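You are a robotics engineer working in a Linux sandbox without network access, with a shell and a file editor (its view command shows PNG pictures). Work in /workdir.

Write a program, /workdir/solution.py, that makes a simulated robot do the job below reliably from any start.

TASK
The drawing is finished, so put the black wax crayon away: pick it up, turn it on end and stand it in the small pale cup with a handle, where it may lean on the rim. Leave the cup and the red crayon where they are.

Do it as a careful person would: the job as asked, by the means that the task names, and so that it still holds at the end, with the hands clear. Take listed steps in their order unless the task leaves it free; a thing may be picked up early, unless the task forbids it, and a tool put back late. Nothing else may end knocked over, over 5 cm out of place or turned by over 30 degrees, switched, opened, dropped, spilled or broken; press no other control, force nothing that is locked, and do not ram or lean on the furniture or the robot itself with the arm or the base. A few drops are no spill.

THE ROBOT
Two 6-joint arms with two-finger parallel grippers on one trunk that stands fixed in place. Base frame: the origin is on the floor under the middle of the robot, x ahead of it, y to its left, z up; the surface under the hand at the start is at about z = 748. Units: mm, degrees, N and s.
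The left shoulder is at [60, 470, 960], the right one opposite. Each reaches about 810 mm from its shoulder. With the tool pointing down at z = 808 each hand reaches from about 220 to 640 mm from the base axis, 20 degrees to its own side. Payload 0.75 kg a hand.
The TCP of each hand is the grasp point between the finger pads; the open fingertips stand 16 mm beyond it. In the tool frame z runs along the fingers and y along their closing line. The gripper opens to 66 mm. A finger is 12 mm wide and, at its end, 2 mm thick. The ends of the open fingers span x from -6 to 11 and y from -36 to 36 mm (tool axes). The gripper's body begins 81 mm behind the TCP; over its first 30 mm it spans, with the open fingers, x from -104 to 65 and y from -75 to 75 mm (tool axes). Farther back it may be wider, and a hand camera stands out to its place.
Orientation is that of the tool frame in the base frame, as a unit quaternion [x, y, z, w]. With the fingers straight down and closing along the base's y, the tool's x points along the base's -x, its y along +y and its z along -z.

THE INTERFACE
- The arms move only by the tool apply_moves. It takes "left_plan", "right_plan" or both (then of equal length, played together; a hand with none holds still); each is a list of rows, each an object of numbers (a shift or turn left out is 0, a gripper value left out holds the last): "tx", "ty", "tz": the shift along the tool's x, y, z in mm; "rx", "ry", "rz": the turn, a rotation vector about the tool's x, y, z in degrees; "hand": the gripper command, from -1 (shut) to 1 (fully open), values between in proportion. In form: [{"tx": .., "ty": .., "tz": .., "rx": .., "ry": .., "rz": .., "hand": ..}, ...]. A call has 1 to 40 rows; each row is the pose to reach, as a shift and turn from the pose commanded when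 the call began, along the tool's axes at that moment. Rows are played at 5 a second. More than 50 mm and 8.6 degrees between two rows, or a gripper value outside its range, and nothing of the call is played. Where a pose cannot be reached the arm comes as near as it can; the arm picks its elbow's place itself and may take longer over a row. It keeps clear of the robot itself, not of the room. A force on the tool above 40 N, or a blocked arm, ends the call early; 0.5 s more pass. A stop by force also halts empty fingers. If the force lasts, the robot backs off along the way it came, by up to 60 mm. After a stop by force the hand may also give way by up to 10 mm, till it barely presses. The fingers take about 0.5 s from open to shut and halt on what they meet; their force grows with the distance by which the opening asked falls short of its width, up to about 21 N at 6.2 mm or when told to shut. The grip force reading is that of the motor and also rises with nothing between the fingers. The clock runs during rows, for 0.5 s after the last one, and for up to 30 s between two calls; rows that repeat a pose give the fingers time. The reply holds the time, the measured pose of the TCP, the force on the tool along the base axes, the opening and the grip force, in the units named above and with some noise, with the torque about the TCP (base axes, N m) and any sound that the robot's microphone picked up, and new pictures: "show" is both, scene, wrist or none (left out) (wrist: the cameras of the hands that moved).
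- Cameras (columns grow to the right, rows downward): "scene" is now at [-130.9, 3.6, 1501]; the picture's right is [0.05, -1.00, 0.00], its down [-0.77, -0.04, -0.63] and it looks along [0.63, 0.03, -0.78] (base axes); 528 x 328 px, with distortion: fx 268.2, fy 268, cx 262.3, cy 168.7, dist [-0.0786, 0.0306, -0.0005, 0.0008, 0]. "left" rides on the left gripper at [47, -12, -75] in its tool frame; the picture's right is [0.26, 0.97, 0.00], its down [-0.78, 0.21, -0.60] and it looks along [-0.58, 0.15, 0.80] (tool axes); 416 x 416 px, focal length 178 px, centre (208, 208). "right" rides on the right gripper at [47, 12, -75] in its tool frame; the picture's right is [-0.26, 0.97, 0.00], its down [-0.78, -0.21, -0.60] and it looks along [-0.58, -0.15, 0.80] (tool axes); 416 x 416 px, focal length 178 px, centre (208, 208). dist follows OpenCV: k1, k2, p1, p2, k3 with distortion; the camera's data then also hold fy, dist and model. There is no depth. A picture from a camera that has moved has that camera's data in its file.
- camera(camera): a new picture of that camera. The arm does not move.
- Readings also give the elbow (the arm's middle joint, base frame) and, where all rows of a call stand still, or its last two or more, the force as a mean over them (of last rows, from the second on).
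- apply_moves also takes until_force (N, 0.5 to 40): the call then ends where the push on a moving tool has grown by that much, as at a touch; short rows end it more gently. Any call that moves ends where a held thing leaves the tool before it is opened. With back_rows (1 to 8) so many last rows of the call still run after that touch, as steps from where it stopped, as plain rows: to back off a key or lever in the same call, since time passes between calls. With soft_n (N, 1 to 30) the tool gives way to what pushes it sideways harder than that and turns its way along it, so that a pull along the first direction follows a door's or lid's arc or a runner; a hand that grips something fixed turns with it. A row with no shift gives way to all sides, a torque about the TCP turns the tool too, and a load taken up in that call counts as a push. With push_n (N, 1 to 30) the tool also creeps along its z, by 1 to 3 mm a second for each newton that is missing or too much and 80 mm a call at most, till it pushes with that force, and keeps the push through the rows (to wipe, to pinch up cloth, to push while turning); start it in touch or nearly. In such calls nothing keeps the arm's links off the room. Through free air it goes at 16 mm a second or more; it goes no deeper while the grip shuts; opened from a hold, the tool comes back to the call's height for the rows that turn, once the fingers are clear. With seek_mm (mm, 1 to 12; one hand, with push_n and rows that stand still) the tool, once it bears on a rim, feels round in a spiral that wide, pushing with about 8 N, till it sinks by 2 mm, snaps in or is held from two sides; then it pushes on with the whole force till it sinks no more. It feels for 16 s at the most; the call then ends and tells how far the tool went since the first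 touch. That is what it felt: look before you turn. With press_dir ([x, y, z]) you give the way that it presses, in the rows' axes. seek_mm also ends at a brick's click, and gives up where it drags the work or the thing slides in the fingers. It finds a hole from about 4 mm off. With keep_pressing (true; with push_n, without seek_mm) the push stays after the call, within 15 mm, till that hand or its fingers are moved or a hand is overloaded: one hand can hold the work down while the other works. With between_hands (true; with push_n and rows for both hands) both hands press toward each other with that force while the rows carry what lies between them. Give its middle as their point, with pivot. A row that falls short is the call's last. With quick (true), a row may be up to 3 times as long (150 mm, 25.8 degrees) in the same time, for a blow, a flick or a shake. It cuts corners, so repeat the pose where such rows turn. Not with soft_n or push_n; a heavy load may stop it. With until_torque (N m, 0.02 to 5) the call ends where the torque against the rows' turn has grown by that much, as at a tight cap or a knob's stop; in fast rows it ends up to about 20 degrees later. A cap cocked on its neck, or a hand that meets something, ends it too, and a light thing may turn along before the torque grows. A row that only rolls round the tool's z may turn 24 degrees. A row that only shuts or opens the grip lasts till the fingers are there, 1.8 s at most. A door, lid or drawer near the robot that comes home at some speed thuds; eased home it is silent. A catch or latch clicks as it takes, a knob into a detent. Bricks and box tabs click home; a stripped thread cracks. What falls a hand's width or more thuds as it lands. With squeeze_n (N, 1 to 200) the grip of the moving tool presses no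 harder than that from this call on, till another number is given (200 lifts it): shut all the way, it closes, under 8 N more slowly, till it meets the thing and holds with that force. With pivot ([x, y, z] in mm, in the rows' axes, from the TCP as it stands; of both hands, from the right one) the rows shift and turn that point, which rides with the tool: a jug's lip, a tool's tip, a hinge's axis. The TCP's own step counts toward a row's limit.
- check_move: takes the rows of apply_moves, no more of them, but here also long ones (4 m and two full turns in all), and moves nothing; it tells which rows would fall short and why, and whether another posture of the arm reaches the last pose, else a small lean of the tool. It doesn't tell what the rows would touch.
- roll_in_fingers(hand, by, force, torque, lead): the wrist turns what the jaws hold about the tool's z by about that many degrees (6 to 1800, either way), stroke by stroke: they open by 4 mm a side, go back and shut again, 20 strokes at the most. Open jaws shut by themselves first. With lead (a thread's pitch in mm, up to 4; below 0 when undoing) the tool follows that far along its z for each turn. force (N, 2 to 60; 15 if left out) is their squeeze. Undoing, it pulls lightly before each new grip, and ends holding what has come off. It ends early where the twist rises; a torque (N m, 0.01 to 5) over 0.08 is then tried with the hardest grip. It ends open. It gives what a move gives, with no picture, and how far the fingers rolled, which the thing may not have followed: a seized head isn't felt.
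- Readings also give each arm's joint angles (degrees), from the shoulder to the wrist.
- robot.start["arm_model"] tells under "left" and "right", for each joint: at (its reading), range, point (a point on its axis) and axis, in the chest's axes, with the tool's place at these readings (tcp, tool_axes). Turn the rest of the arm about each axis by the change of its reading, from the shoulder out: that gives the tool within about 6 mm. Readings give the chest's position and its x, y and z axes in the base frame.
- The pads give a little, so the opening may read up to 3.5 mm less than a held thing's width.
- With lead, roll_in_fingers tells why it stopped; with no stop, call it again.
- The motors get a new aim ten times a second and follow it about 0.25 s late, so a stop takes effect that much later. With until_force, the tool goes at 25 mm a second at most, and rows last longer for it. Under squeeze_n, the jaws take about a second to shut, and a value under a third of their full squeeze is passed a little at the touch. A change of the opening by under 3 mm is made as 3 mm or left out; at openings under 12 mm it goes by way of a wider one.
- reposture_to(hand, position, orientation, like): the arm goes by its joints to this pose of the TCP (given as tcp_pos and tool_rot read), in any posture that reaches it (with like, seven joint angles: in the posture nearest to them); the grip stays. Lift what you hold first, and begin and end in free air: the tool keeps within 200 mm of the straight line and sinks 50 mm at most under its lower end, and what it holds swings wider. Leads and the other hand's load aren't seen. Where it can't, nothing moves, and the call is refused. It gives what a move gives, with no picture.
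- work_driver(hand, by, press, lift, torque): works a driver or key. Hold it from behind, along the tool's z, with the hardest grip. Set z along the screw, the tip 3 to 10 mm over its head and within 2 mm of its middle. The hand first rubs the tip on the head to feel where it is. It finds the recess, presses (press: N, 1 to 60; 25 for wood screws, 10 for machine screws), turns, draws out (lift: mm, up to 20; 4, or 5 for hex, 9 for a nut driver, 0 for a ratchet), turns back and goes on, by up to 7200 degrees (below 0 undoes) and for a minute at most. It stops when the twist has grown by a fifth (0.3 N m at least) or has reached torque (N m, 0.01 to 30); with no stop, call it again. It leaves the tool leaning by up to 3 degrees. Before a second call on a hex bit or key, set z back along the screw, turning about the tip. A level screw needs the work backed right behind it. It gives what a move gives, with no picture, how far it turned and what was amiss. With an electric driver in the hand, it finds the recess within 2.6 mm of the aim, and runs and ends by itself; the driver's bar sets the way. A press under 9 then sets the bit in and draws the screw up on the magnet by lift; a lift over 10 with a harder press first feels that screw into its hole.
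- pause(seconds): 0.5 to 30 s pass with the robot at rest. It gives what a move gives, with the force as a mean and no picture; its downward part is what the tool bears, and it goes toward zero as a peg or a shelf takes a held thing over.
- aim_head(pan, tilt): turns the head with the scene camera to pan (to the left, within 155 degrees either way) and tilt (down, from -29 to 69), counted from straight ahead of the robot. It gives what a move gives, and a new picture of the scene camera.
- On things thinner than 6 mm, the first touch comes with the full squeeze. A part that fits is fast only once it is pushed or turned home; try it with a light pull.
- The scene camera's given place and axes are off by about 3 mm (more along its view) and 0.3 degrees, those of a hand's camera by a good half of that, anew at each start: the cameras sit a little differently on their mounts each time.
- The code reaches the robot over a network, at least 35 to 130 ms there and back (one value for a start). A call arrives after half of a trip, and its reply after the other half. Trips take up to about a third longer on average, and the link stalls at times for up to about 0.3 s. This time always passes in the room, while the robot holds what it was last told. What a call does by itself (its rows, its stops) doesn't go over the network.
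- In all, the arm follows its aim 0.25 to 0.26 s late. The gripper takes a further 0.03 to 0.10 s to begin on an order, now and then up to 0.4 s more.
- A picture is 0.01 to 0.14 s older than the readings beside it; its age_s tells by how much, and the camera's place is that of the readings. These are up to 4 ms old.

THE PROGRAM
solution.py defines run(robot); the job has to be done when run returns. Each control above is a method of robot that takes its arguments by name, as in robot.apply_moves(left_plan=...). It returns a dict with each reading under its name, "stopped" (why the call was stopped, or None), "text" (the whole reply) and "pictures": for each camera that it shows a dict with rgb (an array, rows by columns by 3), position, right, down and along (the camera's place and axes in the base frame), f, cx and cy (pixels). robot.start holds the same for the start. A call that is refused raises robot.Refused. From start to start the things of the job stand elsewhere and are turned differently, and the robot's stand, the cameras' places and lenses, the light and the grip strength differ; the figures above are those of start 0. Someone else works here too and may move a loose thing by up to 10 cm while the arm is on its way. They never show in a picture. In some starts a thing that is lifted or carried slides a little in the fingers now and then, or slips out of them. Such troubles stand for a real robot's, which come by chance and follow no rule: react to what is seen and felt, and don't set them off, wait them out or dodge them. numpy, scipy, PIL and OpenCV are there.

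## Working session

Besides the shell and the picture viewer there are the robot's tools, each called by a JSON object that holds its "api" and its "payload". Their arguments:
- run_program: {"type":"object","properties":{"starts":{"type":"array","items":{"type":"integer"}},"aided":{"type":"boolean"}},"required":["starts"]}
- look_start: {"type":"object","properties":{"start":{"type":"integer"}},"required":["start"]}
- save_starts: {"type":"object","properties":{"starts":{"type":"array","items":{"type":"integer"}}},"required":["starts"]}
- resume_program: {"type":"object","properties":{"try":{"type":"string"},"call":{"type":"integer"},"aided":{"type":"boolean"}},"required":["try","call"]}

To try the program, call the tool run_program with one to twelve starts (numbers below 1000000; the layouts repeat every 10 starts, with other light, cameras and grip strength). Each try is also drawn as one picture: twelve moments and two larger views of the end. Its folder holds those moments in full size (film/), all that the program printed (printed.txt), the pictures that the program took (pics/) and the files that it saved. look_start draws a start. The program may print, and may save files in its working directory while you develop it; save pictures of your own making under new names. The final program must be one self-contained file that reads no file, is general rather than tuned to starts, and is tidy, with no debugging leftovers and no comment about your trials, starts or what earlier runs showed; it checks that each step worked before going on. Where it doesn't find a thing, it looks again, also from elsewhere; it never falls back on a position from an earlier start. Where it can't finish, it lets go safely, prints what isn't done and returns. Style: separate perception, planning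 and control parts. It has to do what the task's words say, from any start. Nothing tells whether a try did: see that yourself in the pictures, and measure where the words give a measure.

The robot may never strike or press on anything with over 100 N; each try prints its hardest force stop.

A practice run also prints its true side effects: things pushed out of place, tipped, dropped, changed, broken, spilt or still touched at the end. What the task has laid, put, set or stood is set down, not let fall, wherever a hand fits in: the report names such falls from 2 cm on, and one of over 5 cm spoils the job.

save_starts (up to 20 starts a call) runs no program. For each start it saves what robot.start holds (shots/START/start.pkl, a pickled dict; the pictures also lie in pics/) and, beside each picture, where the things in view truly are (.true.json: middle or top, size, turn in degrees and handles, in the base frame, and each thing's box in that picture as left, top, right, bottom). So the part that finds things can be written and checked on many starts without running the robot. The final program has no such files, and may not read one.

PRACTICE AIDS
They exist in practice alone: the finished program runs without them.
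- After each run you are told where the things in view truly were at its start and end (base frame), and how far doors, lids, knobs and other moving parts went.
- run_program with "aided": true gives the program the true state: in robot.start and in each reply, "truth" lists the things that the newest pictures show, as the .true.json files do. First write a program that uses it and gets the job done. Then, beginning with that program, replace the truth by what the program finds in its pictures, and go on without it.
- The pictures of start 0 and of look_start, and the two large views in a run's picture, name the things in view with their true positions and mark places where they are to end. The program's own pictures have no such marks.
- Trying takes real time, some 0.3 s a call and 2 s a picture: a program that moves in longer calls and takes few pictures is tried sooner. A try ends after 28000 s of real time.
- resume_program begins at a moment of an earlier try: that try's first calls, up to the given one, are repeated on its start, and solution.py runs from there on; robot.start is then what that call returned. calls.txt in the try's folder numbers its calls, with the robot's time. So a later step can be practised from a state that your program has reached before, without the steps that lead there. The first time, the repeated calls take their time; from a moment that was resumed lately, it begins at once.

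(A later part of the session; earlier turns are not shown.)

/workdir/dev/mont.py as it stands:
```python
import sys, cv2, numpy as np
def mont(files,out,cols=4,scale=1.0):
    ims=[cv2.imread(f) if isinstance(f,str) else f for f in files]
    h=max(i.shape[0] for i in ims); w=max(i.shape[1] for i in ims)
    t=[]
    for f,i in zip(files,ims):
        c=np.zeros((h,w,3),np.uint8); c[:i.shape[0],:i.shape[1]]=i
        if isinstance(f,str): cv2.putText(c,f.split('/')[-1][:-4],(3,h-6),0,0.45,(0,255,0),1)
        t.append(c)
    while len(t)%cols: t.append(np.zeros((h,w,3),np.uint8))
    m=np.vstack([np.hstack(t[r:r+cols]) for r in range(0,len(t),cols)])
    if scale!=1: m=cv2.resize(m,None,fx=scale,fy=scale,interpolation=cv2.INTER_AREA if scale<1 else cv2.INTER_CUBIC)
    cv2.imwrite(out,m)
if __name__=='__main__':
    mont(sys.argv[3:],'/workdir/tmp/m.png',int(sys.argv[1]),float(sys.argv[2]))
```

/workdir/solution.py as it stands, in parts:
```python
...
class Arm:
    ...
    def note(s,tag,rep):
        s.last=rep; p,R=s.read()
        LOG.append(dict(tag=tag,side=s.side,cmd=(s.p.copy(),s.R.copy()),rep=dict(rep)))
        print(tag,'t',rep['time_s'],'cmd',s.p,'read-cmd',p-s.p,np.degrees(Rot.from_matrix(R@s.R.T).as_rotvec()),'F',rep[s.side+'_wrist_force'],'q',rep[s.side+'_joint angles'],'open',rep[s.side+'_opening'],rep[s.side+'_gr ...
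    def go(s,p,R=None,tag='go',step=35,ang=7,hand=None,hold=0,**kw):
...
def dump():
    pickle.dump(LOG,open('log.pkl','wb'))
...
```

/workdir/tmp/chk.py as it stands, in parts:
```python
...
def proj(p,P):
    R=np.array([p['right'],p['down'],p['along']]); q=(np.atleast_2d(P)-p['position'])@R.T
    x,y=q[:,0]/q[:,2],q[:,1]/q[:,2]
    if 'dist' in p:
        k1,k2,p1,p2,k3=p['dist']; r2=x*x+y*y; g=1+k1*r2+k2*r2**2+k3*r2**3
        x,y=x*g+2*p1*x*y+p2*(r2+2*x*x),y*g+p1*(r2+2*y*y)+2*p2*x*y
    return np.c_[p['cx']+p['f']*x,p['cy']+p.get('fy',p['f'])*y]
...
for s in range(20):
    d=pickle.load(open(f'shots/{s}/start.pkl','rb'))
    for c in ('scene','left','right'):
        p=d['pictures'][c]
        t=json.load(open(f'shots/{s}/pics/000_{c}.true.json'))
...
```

View /workdir/tmp/m.png

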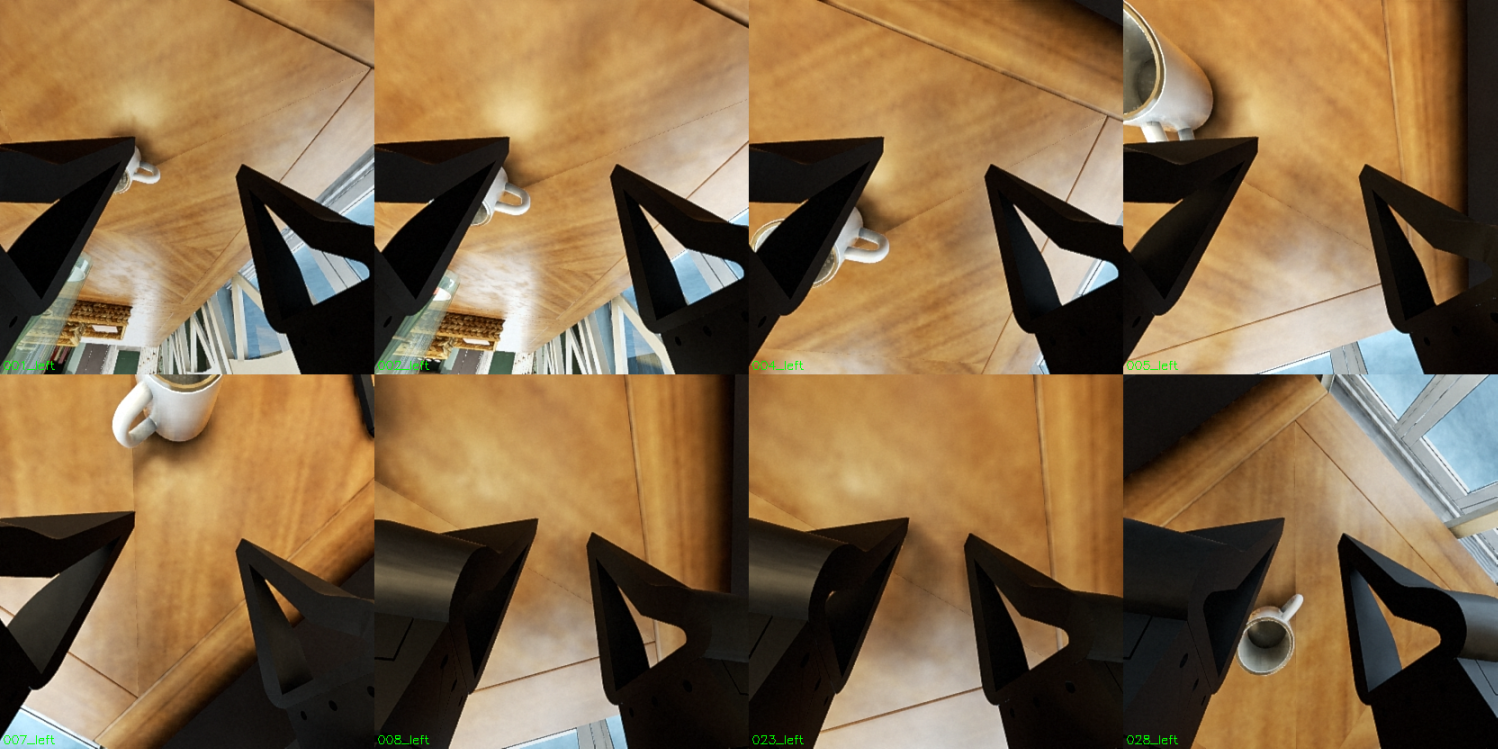

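```bash
cd /workdir; cat > tmp/ortho.py <<'E'
import pickle, numpy as np, cv2, json,sys
sys.path.insert(0,'dev'); from mont import mont
def proj(p,P):
    R=np.array([p['right'],p['down'],p['along']]); q=(np.atleast_2d(P)-p['position'])@R.T
    x,y=q[:,0]/q[:,2],q[:,1]/q[:,2]
    if 'dist' in p:
        k1,k2,p1,p2,k3=p['dist']; r2=x*x+y*y; g=1+k1*r2+k2*r2**2+k3*r2**3
        x,y=x*g+2*p1*x*y+p2*(r2+2*x*x),y*g+p1*(r2+2*y*y)+2*p2*x*y
    return np.c_[p['cx']+p['f']*x,p['cy']+p.get('fy',p['f'])*y]
ims=[]
for s,z in ((8,748),(8,833),(10,748),(10,833)):
    d=pickle.load(open(f'shots/{s}/start.pkl','rb')); p=d['pictures']['scene']
    xs=np.arange(700,-300,-2.); ys=np.arange(750,-750,-2.)
    X,Y=np.meshgrid(xs,ys,indexing='ij')
    uv=proj(p,np.c_[X.ravel(),Y.ravel(),np.full(X.size,z)]).reshape(*X.shape,2).astype(np.float32)
    im=cv2.remap(p['rgb'],uv[...,0],uv[...,1],cv2.INTER_CUBIC)[:,:,::-1]
    im=(255*(im/255.)**0.55).astype(np.uint8).copy()
    for x in range(-200,700,100): cv2.line(im,(0,(700-x)//2),(750,(700-x)//2),(0,255,0),1); cv2.putText(im,str(x),(0,(700-x)//2),0,0.4,(0,255,0))
    for y in (470,-470): cv2.circle(im,((750-y)//2,320),3,(0,0,255),-1)
    ims.append(im)
mont(ims,'tmp/m.png',2)
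E
python3 tmp/ortho.py
```

```text
(no output)
```

View /workdir/tmp/m.png

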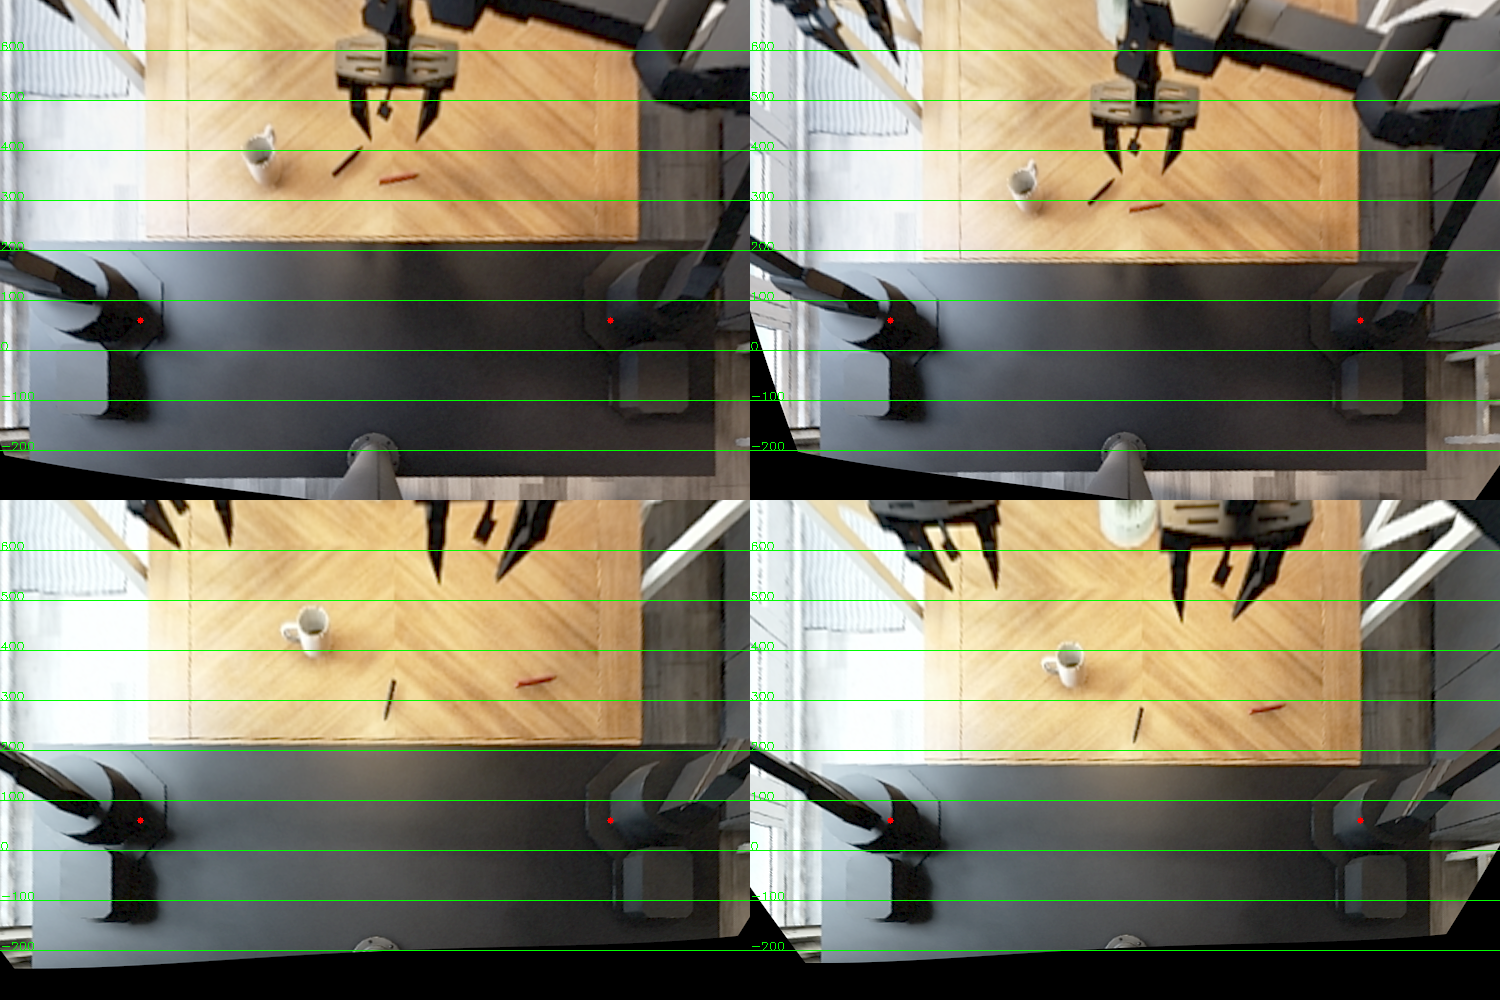

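```bash
cd /workdir; cat > dev/p0_head.py <<'E'
"""Stand the black wax crayon in the espresso cup.

The crayon is pinched near one end with the hand leaning, turned on end by
swinging the hand over, and lowered into the cup under the hand's camera.
Units are mm and degrees, in the base frame unless stated otherwise.
"""
from dataclasses import dataclass, replace

import cv2
import numpy as np
from scipy import ndimage, optimize
from scipy.spatial.transform import Rotation

UP = np.array([0.0, 0.0, 1.0])
TABLE_Z = 748.0
DECK_FRONT_X, DECK_TOP_Z = 175.0, 835.0     # the plate that carries the arms

CRAYON_LENGTH, CRAYON_RADIUS, CRAYON_POINT = 83.0, 5.5, 12.0
CUP_HEIGHT, CUP_RADIUS, CUP_FLOOR, CUP_HANDLE_REACH = 58.0, 30.0, 7.0, 66.0

FULL_OPENING = 66.0
FINGER_END = 16.0                           # beyond the TCP
FINGER_HALF_WIDTH = 6.0


def unit(vector):
    return vector / np.linalg.norm(vector, axis=-1, keepdims=True)


def level(heading):
    """The level unit vector that points along a heading."""
    angle = np.radians(heading)
    return np.stack([np.cos(angle), np.sin(angle), np.zeros_like(angle)], -1)


def heading_of(vector):
    return np.degrees(np.arctan2(vector[..., 1], vector[..., 0]))


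def wrap(angle):
    return (angle + 180.0) % 360.0 - 180.0


E
cat > dev/p2_plan.py <<'E'
# ------------------------------------------------------------------ planning

GRIP_INSET = 14.0           # crayon left sticking out behind the pinch
PICK_OPENING = 36.0
LOOK_HEIGHT = 85.0          # of the look at the crayon, over the grasp
CARRY_Z = TABLE_Z + 150.0
TRAVEL_Z = TABLE_Z + 170.0
SAFE_X = 600.0              # flowers stand farther out


def tool_axes(heading, tilt):
    """Axes of a tool whose x lies over heading and whose fingers swing by tilt toward it."""
    ahead = level(heading)
    sin, cos = np.sin(np.radians(tilt))[..., None], np.cos(np.radians(tilt))[..., None]
    x, z = cos * ahead + sin * UP, sin * ahead - cos * UP
    return np.stack([x, np.cross(z, x), z], -1)


@dataclass
class Pose:
    """A pose of the TCP with the fingers' closing line level."""
    position: np.ndarray
    heading: float
    tilt: float

    @property
    def axes(self):
        return tool_axes(self.heading, self.tilt)

    def shifted(self, shift):
        return replace(self, position=self.position + shift)

    def at_height(self, z):
        return self.shifted(UP * (z - self.position[2]))

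    def as_row(self):
        return np.r_[self.position, self.heading, self.tilt]


def sample_path(poses, step=30.0, turn=6.5):
    """Rows (x, y, z, heading, tilt) along straight legs through the poses."""
    keys = [pose.as_row() for pose in poses]
    rows = [keys[0]]
    for start, end in zip(keys, keys[1:]):
        change = end - start
        count = int(np.ceil(max(np.linalg.norm(change[:3]) / step, np.hypot(*change[3:]) / turn, 1)))
        rows += [start + change * (i + 1) / count for i in range(count)]
    return np.array(rows)


class Kinematics:
    """Closed-form inverse kinematics of an arm, with the elbow up and the wrist bent down."""

    def __init__(self, model, chest):
        points = np.array(model["point"])
        upper_arm = points[3] - points[1]
        self.shoulder = points[1] + chest
        self.upper = np.linalg.norm(upper_arm)
        self.fore = np.linalg.norm(points[5] - points[3])
        self.hand = np.linalg.norm(model["tcp"] - points[5])
        outward = np.cross(model["axis"][1], UP)
        self.kink = np.degrees(np.arctan2(upper_arm @ outward, upper_arm[2])) - model["at"][1]
        self.limits = np.delete(np.array(model["range"], float), 2, axis=0)
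        self.limits[2, 0] = self.kink + 14.0    # short of full stretch
        self.limits[4, 0] = 6.0                 # short of a straight wrist

    def solve(self, positions, axes):
        """Joint angles, wrist points and elbow points for a series of tool poses."""
        tool_x, tool_z = axes[..., 0], axes[..., 2]
        wrist = positions - self.hand * tool_z
        span = wrist - self.shoulder
        length = np.linalg.norm(span, axis=-1)
        swing = heading_of(span)
        bend = np.arccos(np.clip((length ** 2 - self.upper ** 2 - self.fore ** 2)
                                 / (2 * self.upper * self.fore), -1, 1))
        lift = np.arccos(span[:, 2] / length) - np.arctan2(
            self.fore * np.sin(bend), self.upper + self.fore * np.cos(bend))
        elbow = self.shoulder + self.upper * (np.sin(lift)[:, None] * level(swing) + np.cos(lift)[:, None] * UP)
        forearm = unit(wrist - elbow)
        side = level(swing + 90.0)
        pitch = np.arccos(np.clip((forearm * tool_z).sum(-1), -1, 1))
        roll = np.arctan2((tool_z * side).sum(-1), (tool_z * np.cross(side, forearm)).sum(-1))
        hinge = unit(np.cross(forearm, tool_z) + 1e-9 * side)
        spin = np.arctan2((tool_x * hinge).sum(-1), (tool_x * np.cross(hinge, tool_z)).sum(-1))
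        joints = np.c_[swing, np.degrees(lift) - self.kink, np.degrees(bend) + self.kink,
                       np.degrees(np.c_[roll, pitch, spin])]
        return joints, wrist, elbow

    def margin(self, joints):
        """Degrees left to the nearest joint limit; negative where a joint would have to jump."""
        if len(joints) > 1 and np.abs(np.diff(joints, axis=0)).max() > 30.0:
            return -90.0
        return min((joints - self.limits[:, 0]).min(), (self.limits[:, 1] - joints).min())


def hand_outline(opening):
    """Points on the fingers (first) and on the gripper's body, in the tool frame."""
    half = opening / 2
    fingers = [(x, side * y, z)
               for z, xs, y in ((FINGER_END, (-6, 6), half + 2), (0, (-6, 11), half + 6),
                                (-25, (-10, 16), half + 16), (-55, (-16, 24), half + 32))
               for x in xs for side in (-1, 1)]
    body = [(x, y, z) for x in np.linspace(-104, 65, 6) for y in np.linspace(-75, 75, 5) for z in (-81, -111)]
    camera = [(x, y, -62) for x in (35, 60) for y in (-24, 24)]
    return np.array(fingers, float), np.array(body + camera, float)


def box_distance(sideways, upward):
    """Distance to a solid, from how far a point lies beyond its side and over its top."""
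    return np.hypot(np.maximum(sideways, 0), np.maximum(upward, 0)) + np.minimum(np.maximum(sideways, upward), 0)


def segment_distance(points, start, end):
    along = np.clip((points - start) @ (end - start) / np.sum((end - start) ** 2), 0, 1)
    return np.linalg.norm(points - start - along[..., None] * (end - start), axis=-1)


class Planner:
    """Chooses poses and paths for one arm among the things of a layout."""

    def __init__(self, kinematics, layout):
        self.kinematics, self.layout = kinematics, layout

    def cup_distance(self, points):
        cup = self.layout.cup
        over = points[..., 2] - (TABLE_Z + CUP_HEIGHT)
        flat = points[..., :2]
        beside = np.linalg.norm(flat - cup.rim[:2], axis=-1) - CUP_RADIUS
        if cup.handle is None:
            by_handle = beside + CUP_RADIUS - CUP_HANDLE_REACH
        else:
            handle_end = cup.rim + (CUP_HANDLE_REACH - 8) * level(cup.handle)
            by_handle = segment_distance(flat, cup.rim[:2], handle_end[:2]) - 10
        return box_distance(np.minimum(beside, by_handle), over)

    def room(self, rows, opening, at_cup=False):
        """The joint margin along the rows, and the least clearance of hand and forearm."""
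        positions, axes = rows[:, :3], tool_axes(rows[:, 3], rows[:, 4])
        joints, wrist, elbow = self.kinematics.solve(positions, axes)
        fingers, body = (positions[:, None] + np.einsum("nij,kj->nki", axes, points)
                         for points in hand_outline(opening))
        links = np.stack([wrist + share * (end - wrist) for end, share in
                          ((positions, 0.25), (elbow, 0.0), (elbow, 0.25), (elbow, 0.5))], 1)
        gaps = []
        for points, radius in ((fingers, -8.0), (body, 0.0), (links, 50.0)):
            near = [box_distance(points[..., 0] - DECK_FRONT_X, points[..., 2] - DECK_TOP_Z)]
            if points is not fingers:
                near += [points[..., 2] - TABLE_Z, SAFE_X + 50.0 - points[..., 0]]
            if points is not fingers or not at_cup:
                near.append(self.cup_distance(points))
            near += [segment_distance(points, *other.ends) - CRAYON_RADIUS for other in self.layout.others]
            gaps.append(min(gap.min() for gap in near) - radius)
        return self.kinematics.margin(joints), min(gaps)

    def strain(self, poses, opening, at_cup=False):
        """A cost for going through the poses that grows as room runs out; inf where there is none."""
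        margin, gap = self.room(sample_path(poses), opening, at_cup)
        if margin < 2.0 or gap < 8.0:
            return np.inf
        return (max(0.0, 20.0 - margin) / 6.0) ** 2 + (max(0.0, 32.0 - gap) / 8.0) ** 2

    def grasps(self, crayon):
        """Feasible ways to pinch a lying crayon, as (cost, pose), the best first."""
        found = []
        for way in (0.0, 180.0):
            for tilt, tilt_cost in ((28.0, 0.0), (22.0, 1.0), (15.0, 4.0), (6.0, 9.0)):
                for skew in (0.0, -8.0, 8.0):
                    pose = grasp_pose(crayon, crayon.heading + way + skew, tilt)
                    cost = self.strain([look_pose(pose), pose.shifted(30 * UP), pose], PICK_OPENING)
                    found.append((cost + tilt_cost + abs(skew) / 3, pose))
        return sorted((item for item in found if np.isfinite(item[0])), key=lambda item: item[0])

    def insertions(self, hold):
        """Feasible poses with the held crayon's lower end on the cup's floor, the best first."""
        rim = self.layout.cup.rim
        found = []
        for heading in heading_of(self.kinematics.shoulder - rim) + np.arange(-120.0, 121.0, 10.0):
            for lean, lean_cost in ((15.0, 0.0), (8.0, 1.5), (22.0, 1.5)):
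                pose = insertion_pose(rim, hold, heading, hold.pitch - 90.0 + lean)
                over = pose.shifted((CUP_HEIGHT + 10) * UP)
                cost = self.strain([survey_pose(pose), over, pose], 2 * CRAYON_RADIUS + 14, at_cup=True)
                found.append((cost + lean_cost, pose))
        return sorted((item for item in found if np.isfinite(item[0])), key=lambda item: item[0])

    def route(self, start, goal, height, opening):
        """Poses from start to goal that cross the table no lower than height, or None."""
        first = start.at_height(max(start.position[2], height))
        routes = []
        for turns in (0.0, -360.0, 360.0):
            end = replace(goal, heading=start.heading + wrap(goal.heading - start.heading) + turns)
            last = end.at_height(max(end.position[2], height))
            if abs(end.heading - start.heading) > 400.0:
                continue
            for tilt in (None, 0.0, 15.0, -15.0):
                middle = [] if tilt is None else [
                    Pose(first.position + share * (last.position - first.position), heading, tilt)
                    for share, heading in ((0.3, first.heading), (0.7, last.heading))]
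                routes.append([first, *middle, last, end])
        costs = [self.strain(poses[:-1], opening) + len(sample_path(poses)) / 10.0 for poses in routes]
        return routes[int(np.argmin(costs))] if np.isfinite(min(costs)) else None


@dataclass
class Hold:
    """The crayon in the fingers, in the tool frame: its free end and its pitch from x toward z."""
    end: np.ndarray
    pitch: float

    @property
    def direction(self):
        return np.array([np.cos(np.radians(self.pitch)), 0.0, np.sin(np.radians(self.pitch))])

    @classmethod
    def expected(cls, tilt):
        hold = cls(np.zeros(3), tilt)
        hold.end = pinch_point(tilt) + (CRAYON_LENGTH - GRIP_INSET) * hold.direction
        return hold


def pinch_point(tilt):
    """Where a lying crayon's axis passes between fingertips that touch the table (tool frame)."""
    corner = np.array([-FINGER_HALF_WIDTH, 0.0, FINGER_END])
    return corner + CRAYON_RADIUS * (tool_axes(0.0, tilt).T @ UP)


def grasp_pose(crayon, heading, tilt):
    """The pose that pinches a lying crayon near its rear end, as seen along the heading."""
    ahead = level(crayon.heading) * np.sign(level(crayon.heading) @ level(heading))
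    pinch = crayon.centre - (CRAYON_LENGTH / 2 - GRIP_INSET) * ahead
    return Pose(pinch - tool_axes(heading, tilt) @ pinch_point(tilt), heading, tilt)


def look_pose(grasp):
    return grasp.shifted(LOOK_HEIGHT * UP - 15.0 * level(grasp.heading))


def insertion_pose(rim, hold, heading, tilt):
    """The pose in which the held crayon stands on the cup's floor, clear of the wall."""
    axes = tool_axes(heading, tilt)
    depth = CUP_HEIGHT - CUP_FLOOR
    down = axes @ hold.direction
    foot = rim - depth * UP + 0.35 * depth * (down + UP * -down[2]) / -down[2]
    return Pose(foot - axes @ hold.end, heading, tilt)


def survey_pose(insertion):
    """A pose short of the cup, from which the hand's camera sees all of it."""
    return insertion.shifted((CUP_HEIGHT + 12) * UP + 65.0 * level(insertion.heading))


E
cat > dev/stub.py <<'E'
@dataclass
class Crayon:
    centre: np.ndarray
    heading: float
    @property
    def ends(self):
        half = level(self.heading) * CRAYON_LENGTH / 2
        return self.centre - half, self.centre + half
@dataclass
class Cup:
    rim: np.ndarray
    handle: float = None
@dataclass
class Layout:
    cup: Cup
    crayon: Crayon
    others: list
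def truth_layout(things):
    cr=[t for t in things if t['name']=='wax crayon']
    top=[t for t in things if t['name']=='espresso cup' and 'top' in t][0]
    cs=[Crayon(np.array(t['centre']),t['yaw']-90.) for t in cr]
    return Layout(Cup(np.array([*top['top'][:2],806.]),top['yaw']),cs[0],cs[1:])
E
cat > dev/t_plan.py <<'E'
import pickle,json,time
np.set_printoptions(precision=1,suppress=True,linewidth=200)
for s in range(10):
    d=pickle.load(open(f'shots/{s}/start.pkl','rb'))
    lay=truth_layout(json.load(open(f'shots/{s}/pics/000_scene.true.json'))['things'])
    for side in ('left','right'):
        t0=time.time()
        k=Kinematics(d['arm_model'][side],np.array(d['chest position']))
        if s==0: print(k.solve(np.array([d[side+'_tcp_pos']]),Rotation.from_quat([d[side+'_tool_rot']]).as_matrix())[0],d[side+'_joint angles'],k.kink,k.upper,k.fore,k.hand)
        P=Planner(k,lay)
        g=P.grasps(lay.crayon)
        if not g: print(s,side,'no grasp'); continue
        c,gp=g[0]
        ins=P.insertions(Hold.expected(gp.tilt))
        if not ins: print(s,side,'no ins'); continue
        ci,ip=ins[0]
        r=P.route(gp,survey_pose(ip),CARRY_Z-30,11)
        J=lambda p:k.solve(p.position[None],p.axes[None])[0][0]
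        print(s,side,round(c,1),gp.as_row(),J(gp),'|',round(ci,1),ip.as_row(),J(ip),None if r is None else (len(r),len(sample_path(r))),round(time.time()-t0,2))
E
cat dev/p0_head.py dev/stub.py dev/p2_plan.py dev/t_plan.py > tmp/t.py; python3 tmp/t.py
```

```text
[[-35.4  12.9  90.1   0.1  77.7 -35.5]] [35.4, 12.9, 0.0, 90.0, 0.0, 77.7, 35.3] 11.226593615770126 305.813963055973 300.07792321328805 199.71394543196027
0 left 15.3 [323.6 -32.2 764.  167.    6. ] [-60.7  62.2  44.2  -4.5  77.7 -46.6] | 0.0 [416.3 116.3 820.4 195.1 -69. ] [ -66.3   45.3   96.9   83.2   68.4 -139.3] (3, 15) 0.17
[[51.6 15.1 76.4  0.  89.2 51.5]] [51.6, 15.1, 0.0, 76.3, 0.0, 89.3, 51.5] 11.228524689652186 305.81814857853027 300.00548328322265 199.7177508385271
0 right 1.1 [330.  -33.7 764.4 167.   28. ] [49.  56.4 60.4 25.  78.4 53.5] | 0.6 [ 415.5  118.5  826.7 -101.2  -47. ] [ 53.7  54.5  59.6  41.4  28.  -55.6] (3, 21) 0.13
1 left 7.9 [355.6 -84.  764.6 -43.   22. ] [-64.4  57.   57.3  11.   45.6 152.3] | 0.0 [246.1  44.5 825.1  13.9 -53. ] [-48.6  49.2  74.4 -45.1  88.6 132.3] (5, 24) 0.14
1 right 0.0 [ 397.7 -123.3  764.4  137.    28. ] [34.8 46.2 81.5 31.2 62.5 60.7] | 0.0 [247.1  47.4 826.7 -70.1 -47. ] [  58.1   36.6   95.9   71.    37.5 -107.5] (3, 29) 0.14
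2 left 0.0 [ 462.7   88.2  764.4 -101.    28. ] [-34.6  48.8  76.2 -35.   48.7 -91.5] | 0.0 [385.  350.3 826.7  40.2 -47. ] [ -3.3  35.1  98.8 -30.4  84.8 150.2] (3, 38) 0.12
2 right no ins
3 left no grasp
3 right 6.9 [ 334.6  -91.9  764.4 -209.    28. ] [43.  45.1 83.9 29.9 63.7 55.5] | 0.0 [ 460.6  -12.   826.7 -181.   -47. ] [ 61.1  49.   70.7 -56.8  50.5  96.3] (3, 15) 0.15
4 left no grasp
4 right 0.0 [ 357.7 -235.4  764.4 -159.    28. ] [34.8 42.4 89.5  6.7 75.5 10.6] | 0.0 [276.7  12.6 826.7 -84.3 -47. ] [  55.6   31.4  106.3   84.6   28.2 -113.7] (3, 19) 0.14
5 left 6.8 [284.5 109.6 764.5 124.   15. ] [-57.9  41.3  87.6  -0.5  66.1  -1.6] | 0.0 [375.7  89.5 823.   79.8 -60. ] [-31.2  36.8 106.9 -86.8  54.  136.9] (3, 16) 0.14
5 right 13.4 [285.6 107.8 764.6 116.   22. ] [ 63.2  60.9  49.5  20.7  57.7 117.9] | 0.0 [ 377.7   92.   825.1 -149.4  -53. ] [ 69.4  48.8  75.2 -73.2  31.5  96.3] None 0.15
6 left no grasp
6 right 0.2 [294.7 -63.9 764.4 150.   28. ] [48.7 43.8 86.8 32.2 59.8 59.6] | 0.0 [403.1  86.6 826.7 -91.8 -47. ] [ 50.5  50.2  68.3  54.2  33.5 -77. ] (3, 24) 0.14
7 left no grasp
7 right 0.5 [ 408.6 -190.4  764.4  214.    28. ] [37.9 54.3 64.8  1.8 88.8  3.4] | 0.0 [285.6 112.6 826.7 -81.3 -47. ] [ 60.5  45.   78.8  61.4  31.  -85.8] (3, 18) 0.14
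8 left 8.9 [356.9  68.4 764.5 -37.   15. ] [-55.4  37.6  95.2   8.6  33.2 155. ] | 0.0 [354.8 209.  823.   38.7 -60. ] [-19.6  43.   93.  -47.5  87.5 143.8] (3, 19) 0.15
8 right 7.6 [ 395.8   28.8  764.4 -233.    28. ] [47.2 63.3 46.4 29.9 68.  89.3] | 6.5 [ 353.8  206.7  827.1 -123.5  -54. ] [ 69.3  63.4  45.3 -30.7  20.6  36.7] None 0.14
9 left 9.3 [ 311.6    8.5  764.  -104.     6. ] [ -59.8   46.2   76.5   -5.2   53.1 -132.8] | 0.0 [327.1 116.  820.4  47.2 -69. ] [-28.9  46.5  94.  -66.1  82.3 141.5] (5, 48) 0.14
9 right 3.7 [299.3 -41.1 764.6  84.   22. ] [ 56.9  35.1 102.5  24.3  24.5 132.3] | 1.4 [327.8 119.  825.1 -84.5 -53. ] [ 56.7  49.   74.7  72.9  31.6 -95.9] (5, 45) 0.15
```

```bash
cd /workdir; cat > dev/e2.py <<'E'
import pickle
np.set_printoptions(precision=1,suppress=True,linewidth=200)
LOG=[]
class Arm:
    def __init__(s,robot,side):
        s.robot,s.side,s.reply=robot,side,robot.start
        s.kin=Kinematics(robot.start['arm_model'][side],np.array(robot.start['chest position']))
        s.cp,s.cR=s.position,s.axes
        s.pose=Pose(s.position,float(heading_of(s.axes[:,0])),0.)
    @property
    def position(s): return np.array(s.reply[s.side+'_tcp_pos'])
    @property
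    def axes(s): return Rotation.from_quat(s.reply[s.side+'_tool_rot']).as_matrix()
    def follow(s,poses,tag='',opening=None,settle=1,step=30.,**kw):
        rows=sample_path([s.pose]+poses,step)[1:]
        rows=np.r_[rows,rows[-1:].repeat(settle,0)]
        for i in range(0,len(rows),22):
            part=rows[i:i+22]; A=tool_axes(part[:,3],part[:,4])
            t=(part[:,:3]-s.cp)@s.cR; r=Rotation.from_matrix(s.cR.T@A).as_rotvec(degrees=True)
            plan=[dict(zip(('tx','ty','tz','rx','ry','rz'),map(float,v))) for v in np.c_[t,r]]
            if opening is not None:
                for row in plan: row['hand']=2*opening/FULL_OPENING-1
            s.reply=s.robot.apply_moves(**{s.side+'_plan':plan},**(kw if i+22>=len(rows) else {}))
            s.cp,s.cR=part[-1,:3],A[-1]
            if s.reply['stopped']: print('STOP',s.reply['stopped']); s.cp,s.cR=s.position,s.axes; break
        s.pose=replace(poses[-1],position=s.cp)
        rep=s.reply
        LOG.append(dict(tag=tag,side=s.side,rep=dict(rep)))
        print(tag,rep['time_s'],s.pose.as_row(),'err',s.position-s.cp,np.degrees(Rotation.from_matrix(s.axes@s.cR.T).as_rotvec()),'F',rep[s.side+'_wrist_force'],'q',rep[s.side+'_joint angles'],rep[s.side+'_opening'],rep[s.side+'_grasp_force'],[l for l in rep['text'].split('\n') if 'sound' in l or 'heard' in l])
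    def reach(s,pose,tag,**kw):
        s.follow([replace(pose,position=s.cp+pose.position-s.position,heading=s.pose.heading+wrap(pose.heading-s.pose.heading))],tag,**kw)
def run(robot):
    LOG.append(dict(tag='start',rep=dict(robot.start)))
    try: job(robot)
    finally: pickle.dump(LOG,open('log.pkl','wb'))
def job(robot):
    th=robot.start['truth']
    if isinstance(th,dict): print(list(th)); th=th.get('things') or th['scene']
    if isinstance(th,dict): th=th['things']
    lay=truth_layout(th)
    if abs(wrap(lay.crayon.heading+260))<1: lay.crayon,lay.others=lay.others[0],[lay.crayon]
    arms={s:Arm(robot,s) for s in ('left','right')}
    best=[]
    for s,a in arms.items():
        P=Planner(a.kin,lay); g=P.grasps(lay.crayon)
        if g:
            ins=P.insertions(Hold.expected(g[0][1].tilt))
            if ins: best.append((g[0][0]+ins[0][0],s,g[0][1],ins[0][1],P))
    _,s,g,ins,P=min(best,key=lambda b:b[0])
    a=arms[s]; o=arms['left' if s=='right' else 'right']
    o.follow([Pose(np.array([320,o.kin.shoulder[1]*0.92,1000.]),o.pose.heading,0.)],'park')
    a.follow(P.route(a.pose,look_pose(g),TRAVEL_Z,66),'look',show='both')
    a.reach(g.shifted(35*UP),'near',show='wrist',opening=PICK_OPENING)
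    a.reach(g.shifted(15*UP),'nearer',show='wrist')
    for k in range(12):
        z=a.position[2]
        a.follow([a.pose.shifted(-3*UP)],'down')
        if z-a.position[2]<1.2: break
    a.follow([a.pose],'touch',show='wrist')
    a.follow([a.pose],'shut',show='wrist',opening=0,settle=3)
    a.follow([a.pose.shifted(60*UP)],'lift',show='both')
    r=P.route(a.pose,survey_pose(ins),CARRY_Z-30,11)
    a.follow(r,'survey',show='both')
    a.reach(ins.shifted(70*UP),'over',show='wrist')
    a.reach(ins.shifted(45*UP),'in1',show='wrist')
    a.reach(ins.shifted(22*UP),'in2',show='wrist')
    a.reach(ins.shifted(6*UP),'in3',show='both')
    a.follow([a.pose],'open',show='wrist',opening=30,settle=3)
    a.follow([a.pose.shifted(-50*a.pose.axes[:,2]+20*UP)],'back',show='both')
E
cat dev/p0_head.py dev/stub.py dev/p2_plan.py dev/e2.py > solution.py
```

```text
(no output)
```

{"api": "run_program", "payload": {"starts": [0,2,4], "aided": true}}

```text
start 0: the program ran to its end; ended at 33 s after 21 calls; force stops 0; side effects: none; picture: runs/003_start0/film.png
truly, at the start (base frame, mm): wax crayon middle [301.0, -27.0, 753.0], turned 77.0 degrees; espresso cup top [415.0, 116.0, 755.0], turned 92.0 degrees; espresso cup middle [414.0, 133.0, 777.0], turned 92.0 degrees; wax crayon middle [340.0, -318.0, 753.0], turned -170.0 degrees
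truly, at the end (base frame, mm): wax crayon middle [416.0, 119.0, 788.0], turned 146.0 degrees; espresso cup top [415.0, 116.0, 755.0], turned 92.0 degrees; espresso cup middle [414.0, 133.0, 777.0], turned 92.0 degrees; cut glass vase middle [770.0, -5.0, 866.0], turned 90.0 degrees; wax crayon middle [340.0, -318.0, 753.0], turned -170.0 degrees
1.8, 5.3] q [49.0, 54.7, 0.0, 61.6, 24.8, 78.4, 53.5] 36.1 0.0 []
down 10.1 [ 325.4  -34.1  765.2 -193.    28. ] err [ 4.4 -0.5  7. ] [ 0.3 -0.4  0.1] F [-0.5, -1.2, 5.0] q [49.0, 55.0, 0.0, 61.6, 24.9, 78.2, 53.4] 36.1 0.1 []
down 11.2 [ 325.4  -34.1  762.2 -193.    28. ] err [ 3.5 -1.   6.2] [ 0.  -0.4  0.1] F [-3.4, -6.4, 5.0] q [49.0, 55.4, 0.0, 61.6, 24.9, 78.0, 53.3] 36.1 0.0 []
down 12.3 [ 325.4  -34.1  759.2 -193.    28. ] err [ 2.4 -1.2  5.1] [-0.2 -0.2  0. ] F [-10.8, -13.0, 6.3] q [49.1, 55.9, 0.0, 61.6, 24.9, 77.9, 53.3] 36.1 0.0 []
down 13.3 [ 325.4  -34.1  756.2 -193.    28. ] err [ 1.8 -1.3  4.7] [-0.2 -0.   0.2] F [-13.5, -16.8, 6.0] q [49.1, 56.3, 0.0, 61.5, 25.0, 77.6, 53.3] 36.1 0.2 []
down 14.4 [ 325.4  -34.1  753.2 -193.    28. ] err [ 2.  -0.7  7.8] [-0.2 -0.   0. ] F [-16.6, -21.2, 10.7] q [49.1, 56.3, 0.0, 61.3, 25.0, 77.6, 53.3] 37.0 2.1 []
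touch 15.5 [ 325.4  -34.1  753.2 -193.    28. ] err [ 2.1 -0.5  7.8] [-0.2 -0.   0. ] F [-15.9, -19.0, 9.4] q [49.1, 56.4, 0.0, 61.3, 25.0, 77.6, 53.3] 37.0 2.0 []
shut 17.2 [ 325.4  -34.1  753.2 -193.    28. ] err [ 2.1 -0.3  7. ] [-0.   0.1 -0. ] F [-3.6, -6.8, 9.6] q [49.1, 56.5, 0.0, 61.2, 25.1, 77.6, 53.3] 9.8 20.8 []
lift 18.4 [ 325.4  -34.1  813.2 -193.    28. ] err [ -0.8  -2.1 -15.1] [-1.1  0.7  0. ] F [17.4, 19.3, -8.5] q [49.3, 52.6, 0.0, 61.3, 24.7, 82.1, 55.6] 9.8 20.7 []
survey 24.4 [ 402.9   54.8  896.7 -101.2  -47. ] err [-0.4  1.3  0.1] [-0.2 -0.1  0.2] F [-0.1, 1.6, 0.9] q [50.7, 36.5, 0.0, 79.6, 45.9, 28.6, -62.6] 9.5 20.7 []
over 25.9 [ 415.9  117.2  896.7 -101.2  -47. ] err [ 0.3 -3.1  2.1] [-0.2 -0.1 -0. ] F [-16.6, -20.8, 0.9] q [53.4, 47.6, 0.0, 58.5, 33.1, 34.6, -46.4] 9.5 20.4 []
in1 26.9 [ 415.2  121.7  869.6 -101.2  -47. ] err [ 0.7 -3.1  0.7] [-0.6  0.2  0.1] F [-13.8, -19.9, 3.5] q [53.7, 50.7, 0.0, 57.9, 34.7, 32.8, -48.2] 9.5 21.1 []
in2 28.0 [ 414.8  121.6  848.1 -101.2  -47. ] err [ 2.3 -0.5  4.1] [-0.1 -0.1  0.2] F [-3.9, -6.6, 5.5] q [53.7, 52.8, 0.0, 57.8, 37.1, 30.8, -51.1] 9.5 20.6 []
in3 29.0 [ 413.2  119.1  828.6 -101.2  -47. ] err [3.3 1.2 8.3] [ 0.3 -0.4  0.1] F [4.2, 3.2, 4.8] q [53.7, 53.8, 0.0, 59.2, 40.4, 28.5, -54.8] 9.5 21.5 []
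open 31.6 [ 413.2  119.1  828.6 -101.2  -47. ] err [3.3 1.3 8.3] [ 0.3 -0.4  0.1] F [-3.8, -3.1, 0.2] q [53.7, 53.8, 0.0, 59.1, 40.4, 28.5, -54.8] 30.5 0.1 []
back 33.0 [ 406.1   83.2  882.7 -101.2  -47. ] err [ -0.7   0.1 -18.5] [-1.6  0.8  0.2] F [14.4, 18.6, -6.7] q [52.3, 44.2, 0.0, 71.3, 41.9, 29.0, -57.3] 30.5 0.2 []

start 2: the program ran to its end; ended at 34 s after 20 calls; force stops 0; side effects: none; picture: runs/003_start2/film.png
truly, at the start (base frame, mm): wax crayon middle [457.0, 59.0, 753.0], turned -11.0 degrees; espresso cup top [387.0, 352.0, 755.0], turned -103.0 degrees; espresso cup middle [383.0, 335.0, 777.0], turned -103.0 degrees
truly, at the end (base frame, mm): wax crayon middle [505.0, 9.0, 754.0], turned -54.0 degrees; espresso cup top [387.0, 352.0, 755.0], turned -103.0 degrees; espresso cup middle [383.0, 335.0, 777.0], turned -103.0 degrees; wax crayon middle [340.0, -78.0, 753.0], turned -170.0 degrees
 32.8, 51.3, 94.4] 36.1 0.1 []
nearer 8.7 [458.8  86.5 775.2 259.   28. ] err [3.5 1.6 4.1] [ 0.2 -0.6  0. ] F [3.5, -2.1, 5.4] q [34.8, 46.8, 0.0, 76.8, 33.9, 49.3, 92.7] 36.1 0.1 []
down 9.6 [458.8  86.5 772.2 259.   28. ] err [2.9 1.8 2.9] [ 0.3 -0.4 -0. ] F [3.0, -0.4, 5.3] q [34.8, 47.2, 0.0, 76.9, 34.1, 49.0, 92.4] 36.1 0.0 []
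down 10.6 [458.8  86.5 769.2 259.   28. ] err [2.8 1.6 3.8] [ 0.3 -0.4 -0. ] F [2.0, 0.6, 4.9] q [34.8, 47.5, 0.0, 76.9, 34.3, 48.8, 92.3] 36.1 0.0 []
down 11.5 [458.8  86.5 766.2 259.   28. ] err [1.9 1.9 2.6] [ 0.4 -0.3 -0.1] F [-3.2, 2.9, 5.7] q [34.8, 47.9, 0.0, 76.9, 34.4, 48.7, 92.0] 36.1 0.1 []
down 12.5 [458.8  86.5 763.2 259.   28. ] err [1.8 2.  4.3] [ 0.4 -0.3 -0.1] F [-7.9, 7.7, 7.2] q [34.8, 48.0, 0.0, 76.9, 34.4, 48.6, 91.9] 36.1 0.8 []
down 13.4 [458.8  86.5 760.2 259.   28. ] err [2.1 1.7 7.4] [ 0.2 -0.3 -0.3] F [-10.3, 9.1, 11.5] q [34.8, 48.1, 0.0, 76.8, 34.6, 48.5, 91.6] 36.6 1.4 []
touch 14.4 [458.8  86.5 760.2 259.   28. ] err [2.2 1.5 7.4] [ 0.2 -0.3 -0.1] F [-9.5, 9.3, 12.1] q [34.8, 48.1, 0.0, 76.8, 34.6, 48.5, 91.6] 36.6 1.9 []
shut 15.9 [458.8  86.5 760.2 259.   28. ] err [0.2 0.8 7.3] [ 0.   0.  -0.4] F [-13.7, 10.7, 11.8] q [34.9, 48.1, 0.0, 76.8, 34.8, 48.8, 91.5] 0.0 23.5 []
lift 17.1 [458.8  86.5 820.2 259.   28. ] err [ -2.9   4.4 -19.9] [ 1.4  1.5 -0. ] F [-0.3, 0.1, -7.7] q [34.9, 44.4, 0.0, 76.5, 31.8, 53.6, 96.3] 0.0 23.9 []
survey 26.2 [434.7 392.2 896.7  40.2 -47. ] err [-0.3 -1.6  2.2] [-0.2  0.   0.3] F [-17.3, -1.5, 0.9] q [-1.9, 34.6, 0.0, 82.9, 27.8, 101.1, -145.8] 0.0 24.3 []
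over 27.6 [385.3 352.  894.6  40.2 -47. ] err [ 0.3  1.6 -7.1] [-0.2  1.3  0. ] F [16.0, 0.6, -4.4] q [2.9, 28.7, 0.0, 96.7, 30.1, 93.5, -145.7] 0.0 24.2 []
in1 28.6 [384.7 348.7 878.8  40.2 -47. ] err [1.  1.3 2.4] [-0.  -0.   0.3] F [7.3, 1.3, 1.6] q [3.3, 28.6, 0.0, 97.7, 30.4, 91.3, -146.1] 0.0 24.1 []
in2 29.7 [384.  349.  846.4  40.2 -47. ] err [3.6 0.6 5.8] [ 0.1 -0.5  0.4] F [3.2, 1.2, 5.7] q [3.3, 31.9, 0.0, 98.3, 30.4, 87.4, -148.4] 0.0 24.6 []
in3 30.7 [381.5 349.7 826.9  40.2 -47. ] err [3.4 0.1 5.4] [-0.2 -0.5  0.2] F [3.3, 0.4, 6.0] q [3.3, 34.1, 0.0, 99.3, 30.5, 84.8, -150.0] 0.0 24.0 []
open 32.6 [381.5 349.7 826.9  40.2 -47. ] err [ 2.4 -0.1  4.2] [-0.3 -0.5 -0.1] F [4.3, 0.4, 4.3] q [3.3, 34.1, 0.0, 99.5, 30.6, 84.6, -150.4] 29.9 0.0 []
back 34.0 [409.4 373.3 881.   40.2 -47. ] err [ -4.   -1.4 -10.1] [-0.2  1.4 -0.1] F [-3.3, -1.3, -7.7] q [0.4, 33.5, 0.0, 91.7, 28.7, 94.7, -147.3] 29.9 0.0 []

start 4: the program ran to its end; ended at 30 s after 19 calls; force stops 0; side effects: none; picture: runs/003_start4/film.png
truly, at the start (base frame, mm): wax crayon middle [330.0, -246.0, 753.0], turned -69.0 degrees; espresso cup top [277.0, 10.0, 755.0], turned -150.0 degrees; espresso cup middle [262.0, 1.0, 777.0], turned -150.0 degrees; wax crayon middle [340.0, -328.0, 753.0], turned -170.0 degrees
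truly, at the end (base frame, mm): wax crayon middle [424.0, -270.0, 754.0], turned 108.0 degrees; espresso cup top [277.0, 10.0, 755.0], turned -150.0 degrees; espresso cup middle [262.0, 1.0, 777.0], turned -150.0 degrees; wax crayon middle [340.0, -328.0, 753.0], turned -170.0 degrees
8. ] err [ 5.3 -1.1  6.4] [-0.  -0.6 -0.2] F [2.9, 1.7, 4.3] q [35.1, 40.4, 0.0, 90.0, 6.5, 76.4, 11.3] 36.0 0.1 []
down 10.2 [ 352.  -233.4  768.5 -159.    28. ] err [ 5.  -1.3  5.6] [-0.2 -0.6 -0.2] F [-1.5, -1.7, 3.8] q [35.1, 40.9, 0.0, 90.0, 6.5, 76.1, 11.3] 36.0 0.1 []
down 11.2 [ 352.  -233.4  765.5 -159.    28. ] err [ 5.3 -1.   6.3] [-0.1 -0.6 -0.3] F [1.5, 0.1, 5.3] q [35.1, 41.1, 0.0, 90.1, 6.5, 75.6, 11.2] 36.0 0.1 []
down 12.1 [ 352.  -233.4  762.5 -159.    28. ] err [ 5.  -0.4  6.1] [-0.  -0.7 -0.2] F [3.0, 1.7, 5.3] q [35.2, 41.5, 0.0, 90.1, 6.6, 75.2, 11.2] 36.0 0.2 []
down 13.1 [ 352.  -233.4  759.5 -159.    28. ] err [ 4.2 -0.7  4.9] [-0.  -0.6 -0.2] F [-0.1, -1.5, 4.4] q [35.2, 42.0, 0.0, 90.1, 6.6, 74.8, 11.1] 36.0 0.0 []
down 14.1 [ 352.  -233.4  756.5 -159.    28. ] err [ 4.  -0.8  6.9] [ 0.  -0.6  0. ] F [-2.2, -3.0, 9.3] q [35.2, 42.2, 0.0, 90.1, 6.6, 74.7, 11.0] 36.0 0.1 []
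touch 15.1 [ 352.  -233.4  756.5 -159.    28. ] err [ 4.1 -0.8  6.9] [ 0.  -0.6  0. ] F [-0.9, -2.5, 10.0] q [35.2, 42.2, 0.0, 90.1, 6.6, 74.7, 10.9] 35.6 0.1 []
shut 16.7 [ 352.  -233.4  756.5 -159.    28. ] err [3.5 1.2 6.1] [ 0.4 -0.6  0.1] F [2.5, 3.3, 7.6] q [35.4, 42.2, 0.0, 90.1, 6.9, 74.4, 10.8] 0.0 23.6 []
lift 17.9 [ 352.  -233.4  816.5 -159.    28. ] err [ -1.4  -2.5 -10.7] [-0.8  0.7  0.2] F [9.2, 6.0, -8.1] q [35.4, 37.2, 0.0, 90.3, 6.6, 80.9, 11.6] 0.0 23.7 []
survey 22.7 [283.2 -52.1 896.7 -84.3 -47. ] err [ 0.6 -2.3  0.2] [-0.7 -1.1  0.2] F [-9.3, -8.0, 3.2] q [49.0, 15.1, 0.0, 116.5, 70.3, 33.4, -103.8] 0.0 23.2 []
over 24.1 [276.1  14.9 896.6 -84.3 -47. ] err [ 0.8 -3.8 -0.9] [-0.3 -0.4  0.3] F [-7.0, -12.1, 3.7] q [55.5, 22.4, 0.0, 104.8, 65.6, 30.9, -92.8] 0.0 23.6 []
in1 25.1 [276.   16.4 872.6 -84.3 -47. ] err [ 3.4 -0.7  3.9] [ 0.  -0.7  0.1] F [1.0, -1.6, 5.0] q [55.6, 25.4, 0.0, 104.6, 71.0, 29.5, -98.8] 0.0 23.1 []
in2 26.1 [273.3  13.2 844.9 -84.3 -47. ] err [ 3.2 -0.3  4.3] [ 0.  -0.8  0.1] F [2.9, 0.8, 4.6] q [55.8, 28.2, 0.0, 106.4, 79.3, 28.0, -108.1] 0.0 23.4 []
in3 27.1 [273.5  12.9 828.4 -84.3 -47. ] err [ 2.2 -0.2  5. ] [ 0.2 -0.8  0.1] F [2.0, 1.4, 5.3] q [55.9, 30.3, 0.0, 106.7, 83.9, 27.7, -113.2] 0.0 23.8 []
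open 28.7 [273.5  12.9 828.4 -84.3 -47. ] err [ 1.5 -1.5  2.6] [-0.4 -0.7  0.3] F [-1.3, -2.8, 4.7] q [55.9, 30.4, 0.0, 106.7, 82.9, 27.7, -112.5] 29.9 0.0 []
back 30.1 [277.1 -23.5 882.5 -84.3 -47. ] err [  1.   -0.6 -13.4] [-1.7  0.3  0.1] F [6.8, 12.2, -8.2] q [52.5, 21.8, 0.0, 111.9, 72.6, 31.0, -103.2] 29.9 0.0 []
```

```bash
cd /workdir; python3 dev/mont.py 4 0.95 $(ls runs/003_start0/pics/*_right.png | tail -n +2 | grep -v 000); cp tmp/m.png tmp/m0.png;  python3 dev/mont.py 4 0.7 $(ls runs/003_start2/pics/*_left.png | head -4) $(ls runs/003_start4/pics/*_right.png | head -4) $(ls runs/003_start2/pics/*_left.png | tail -8 | head -4)
```

```text
(no output)
```

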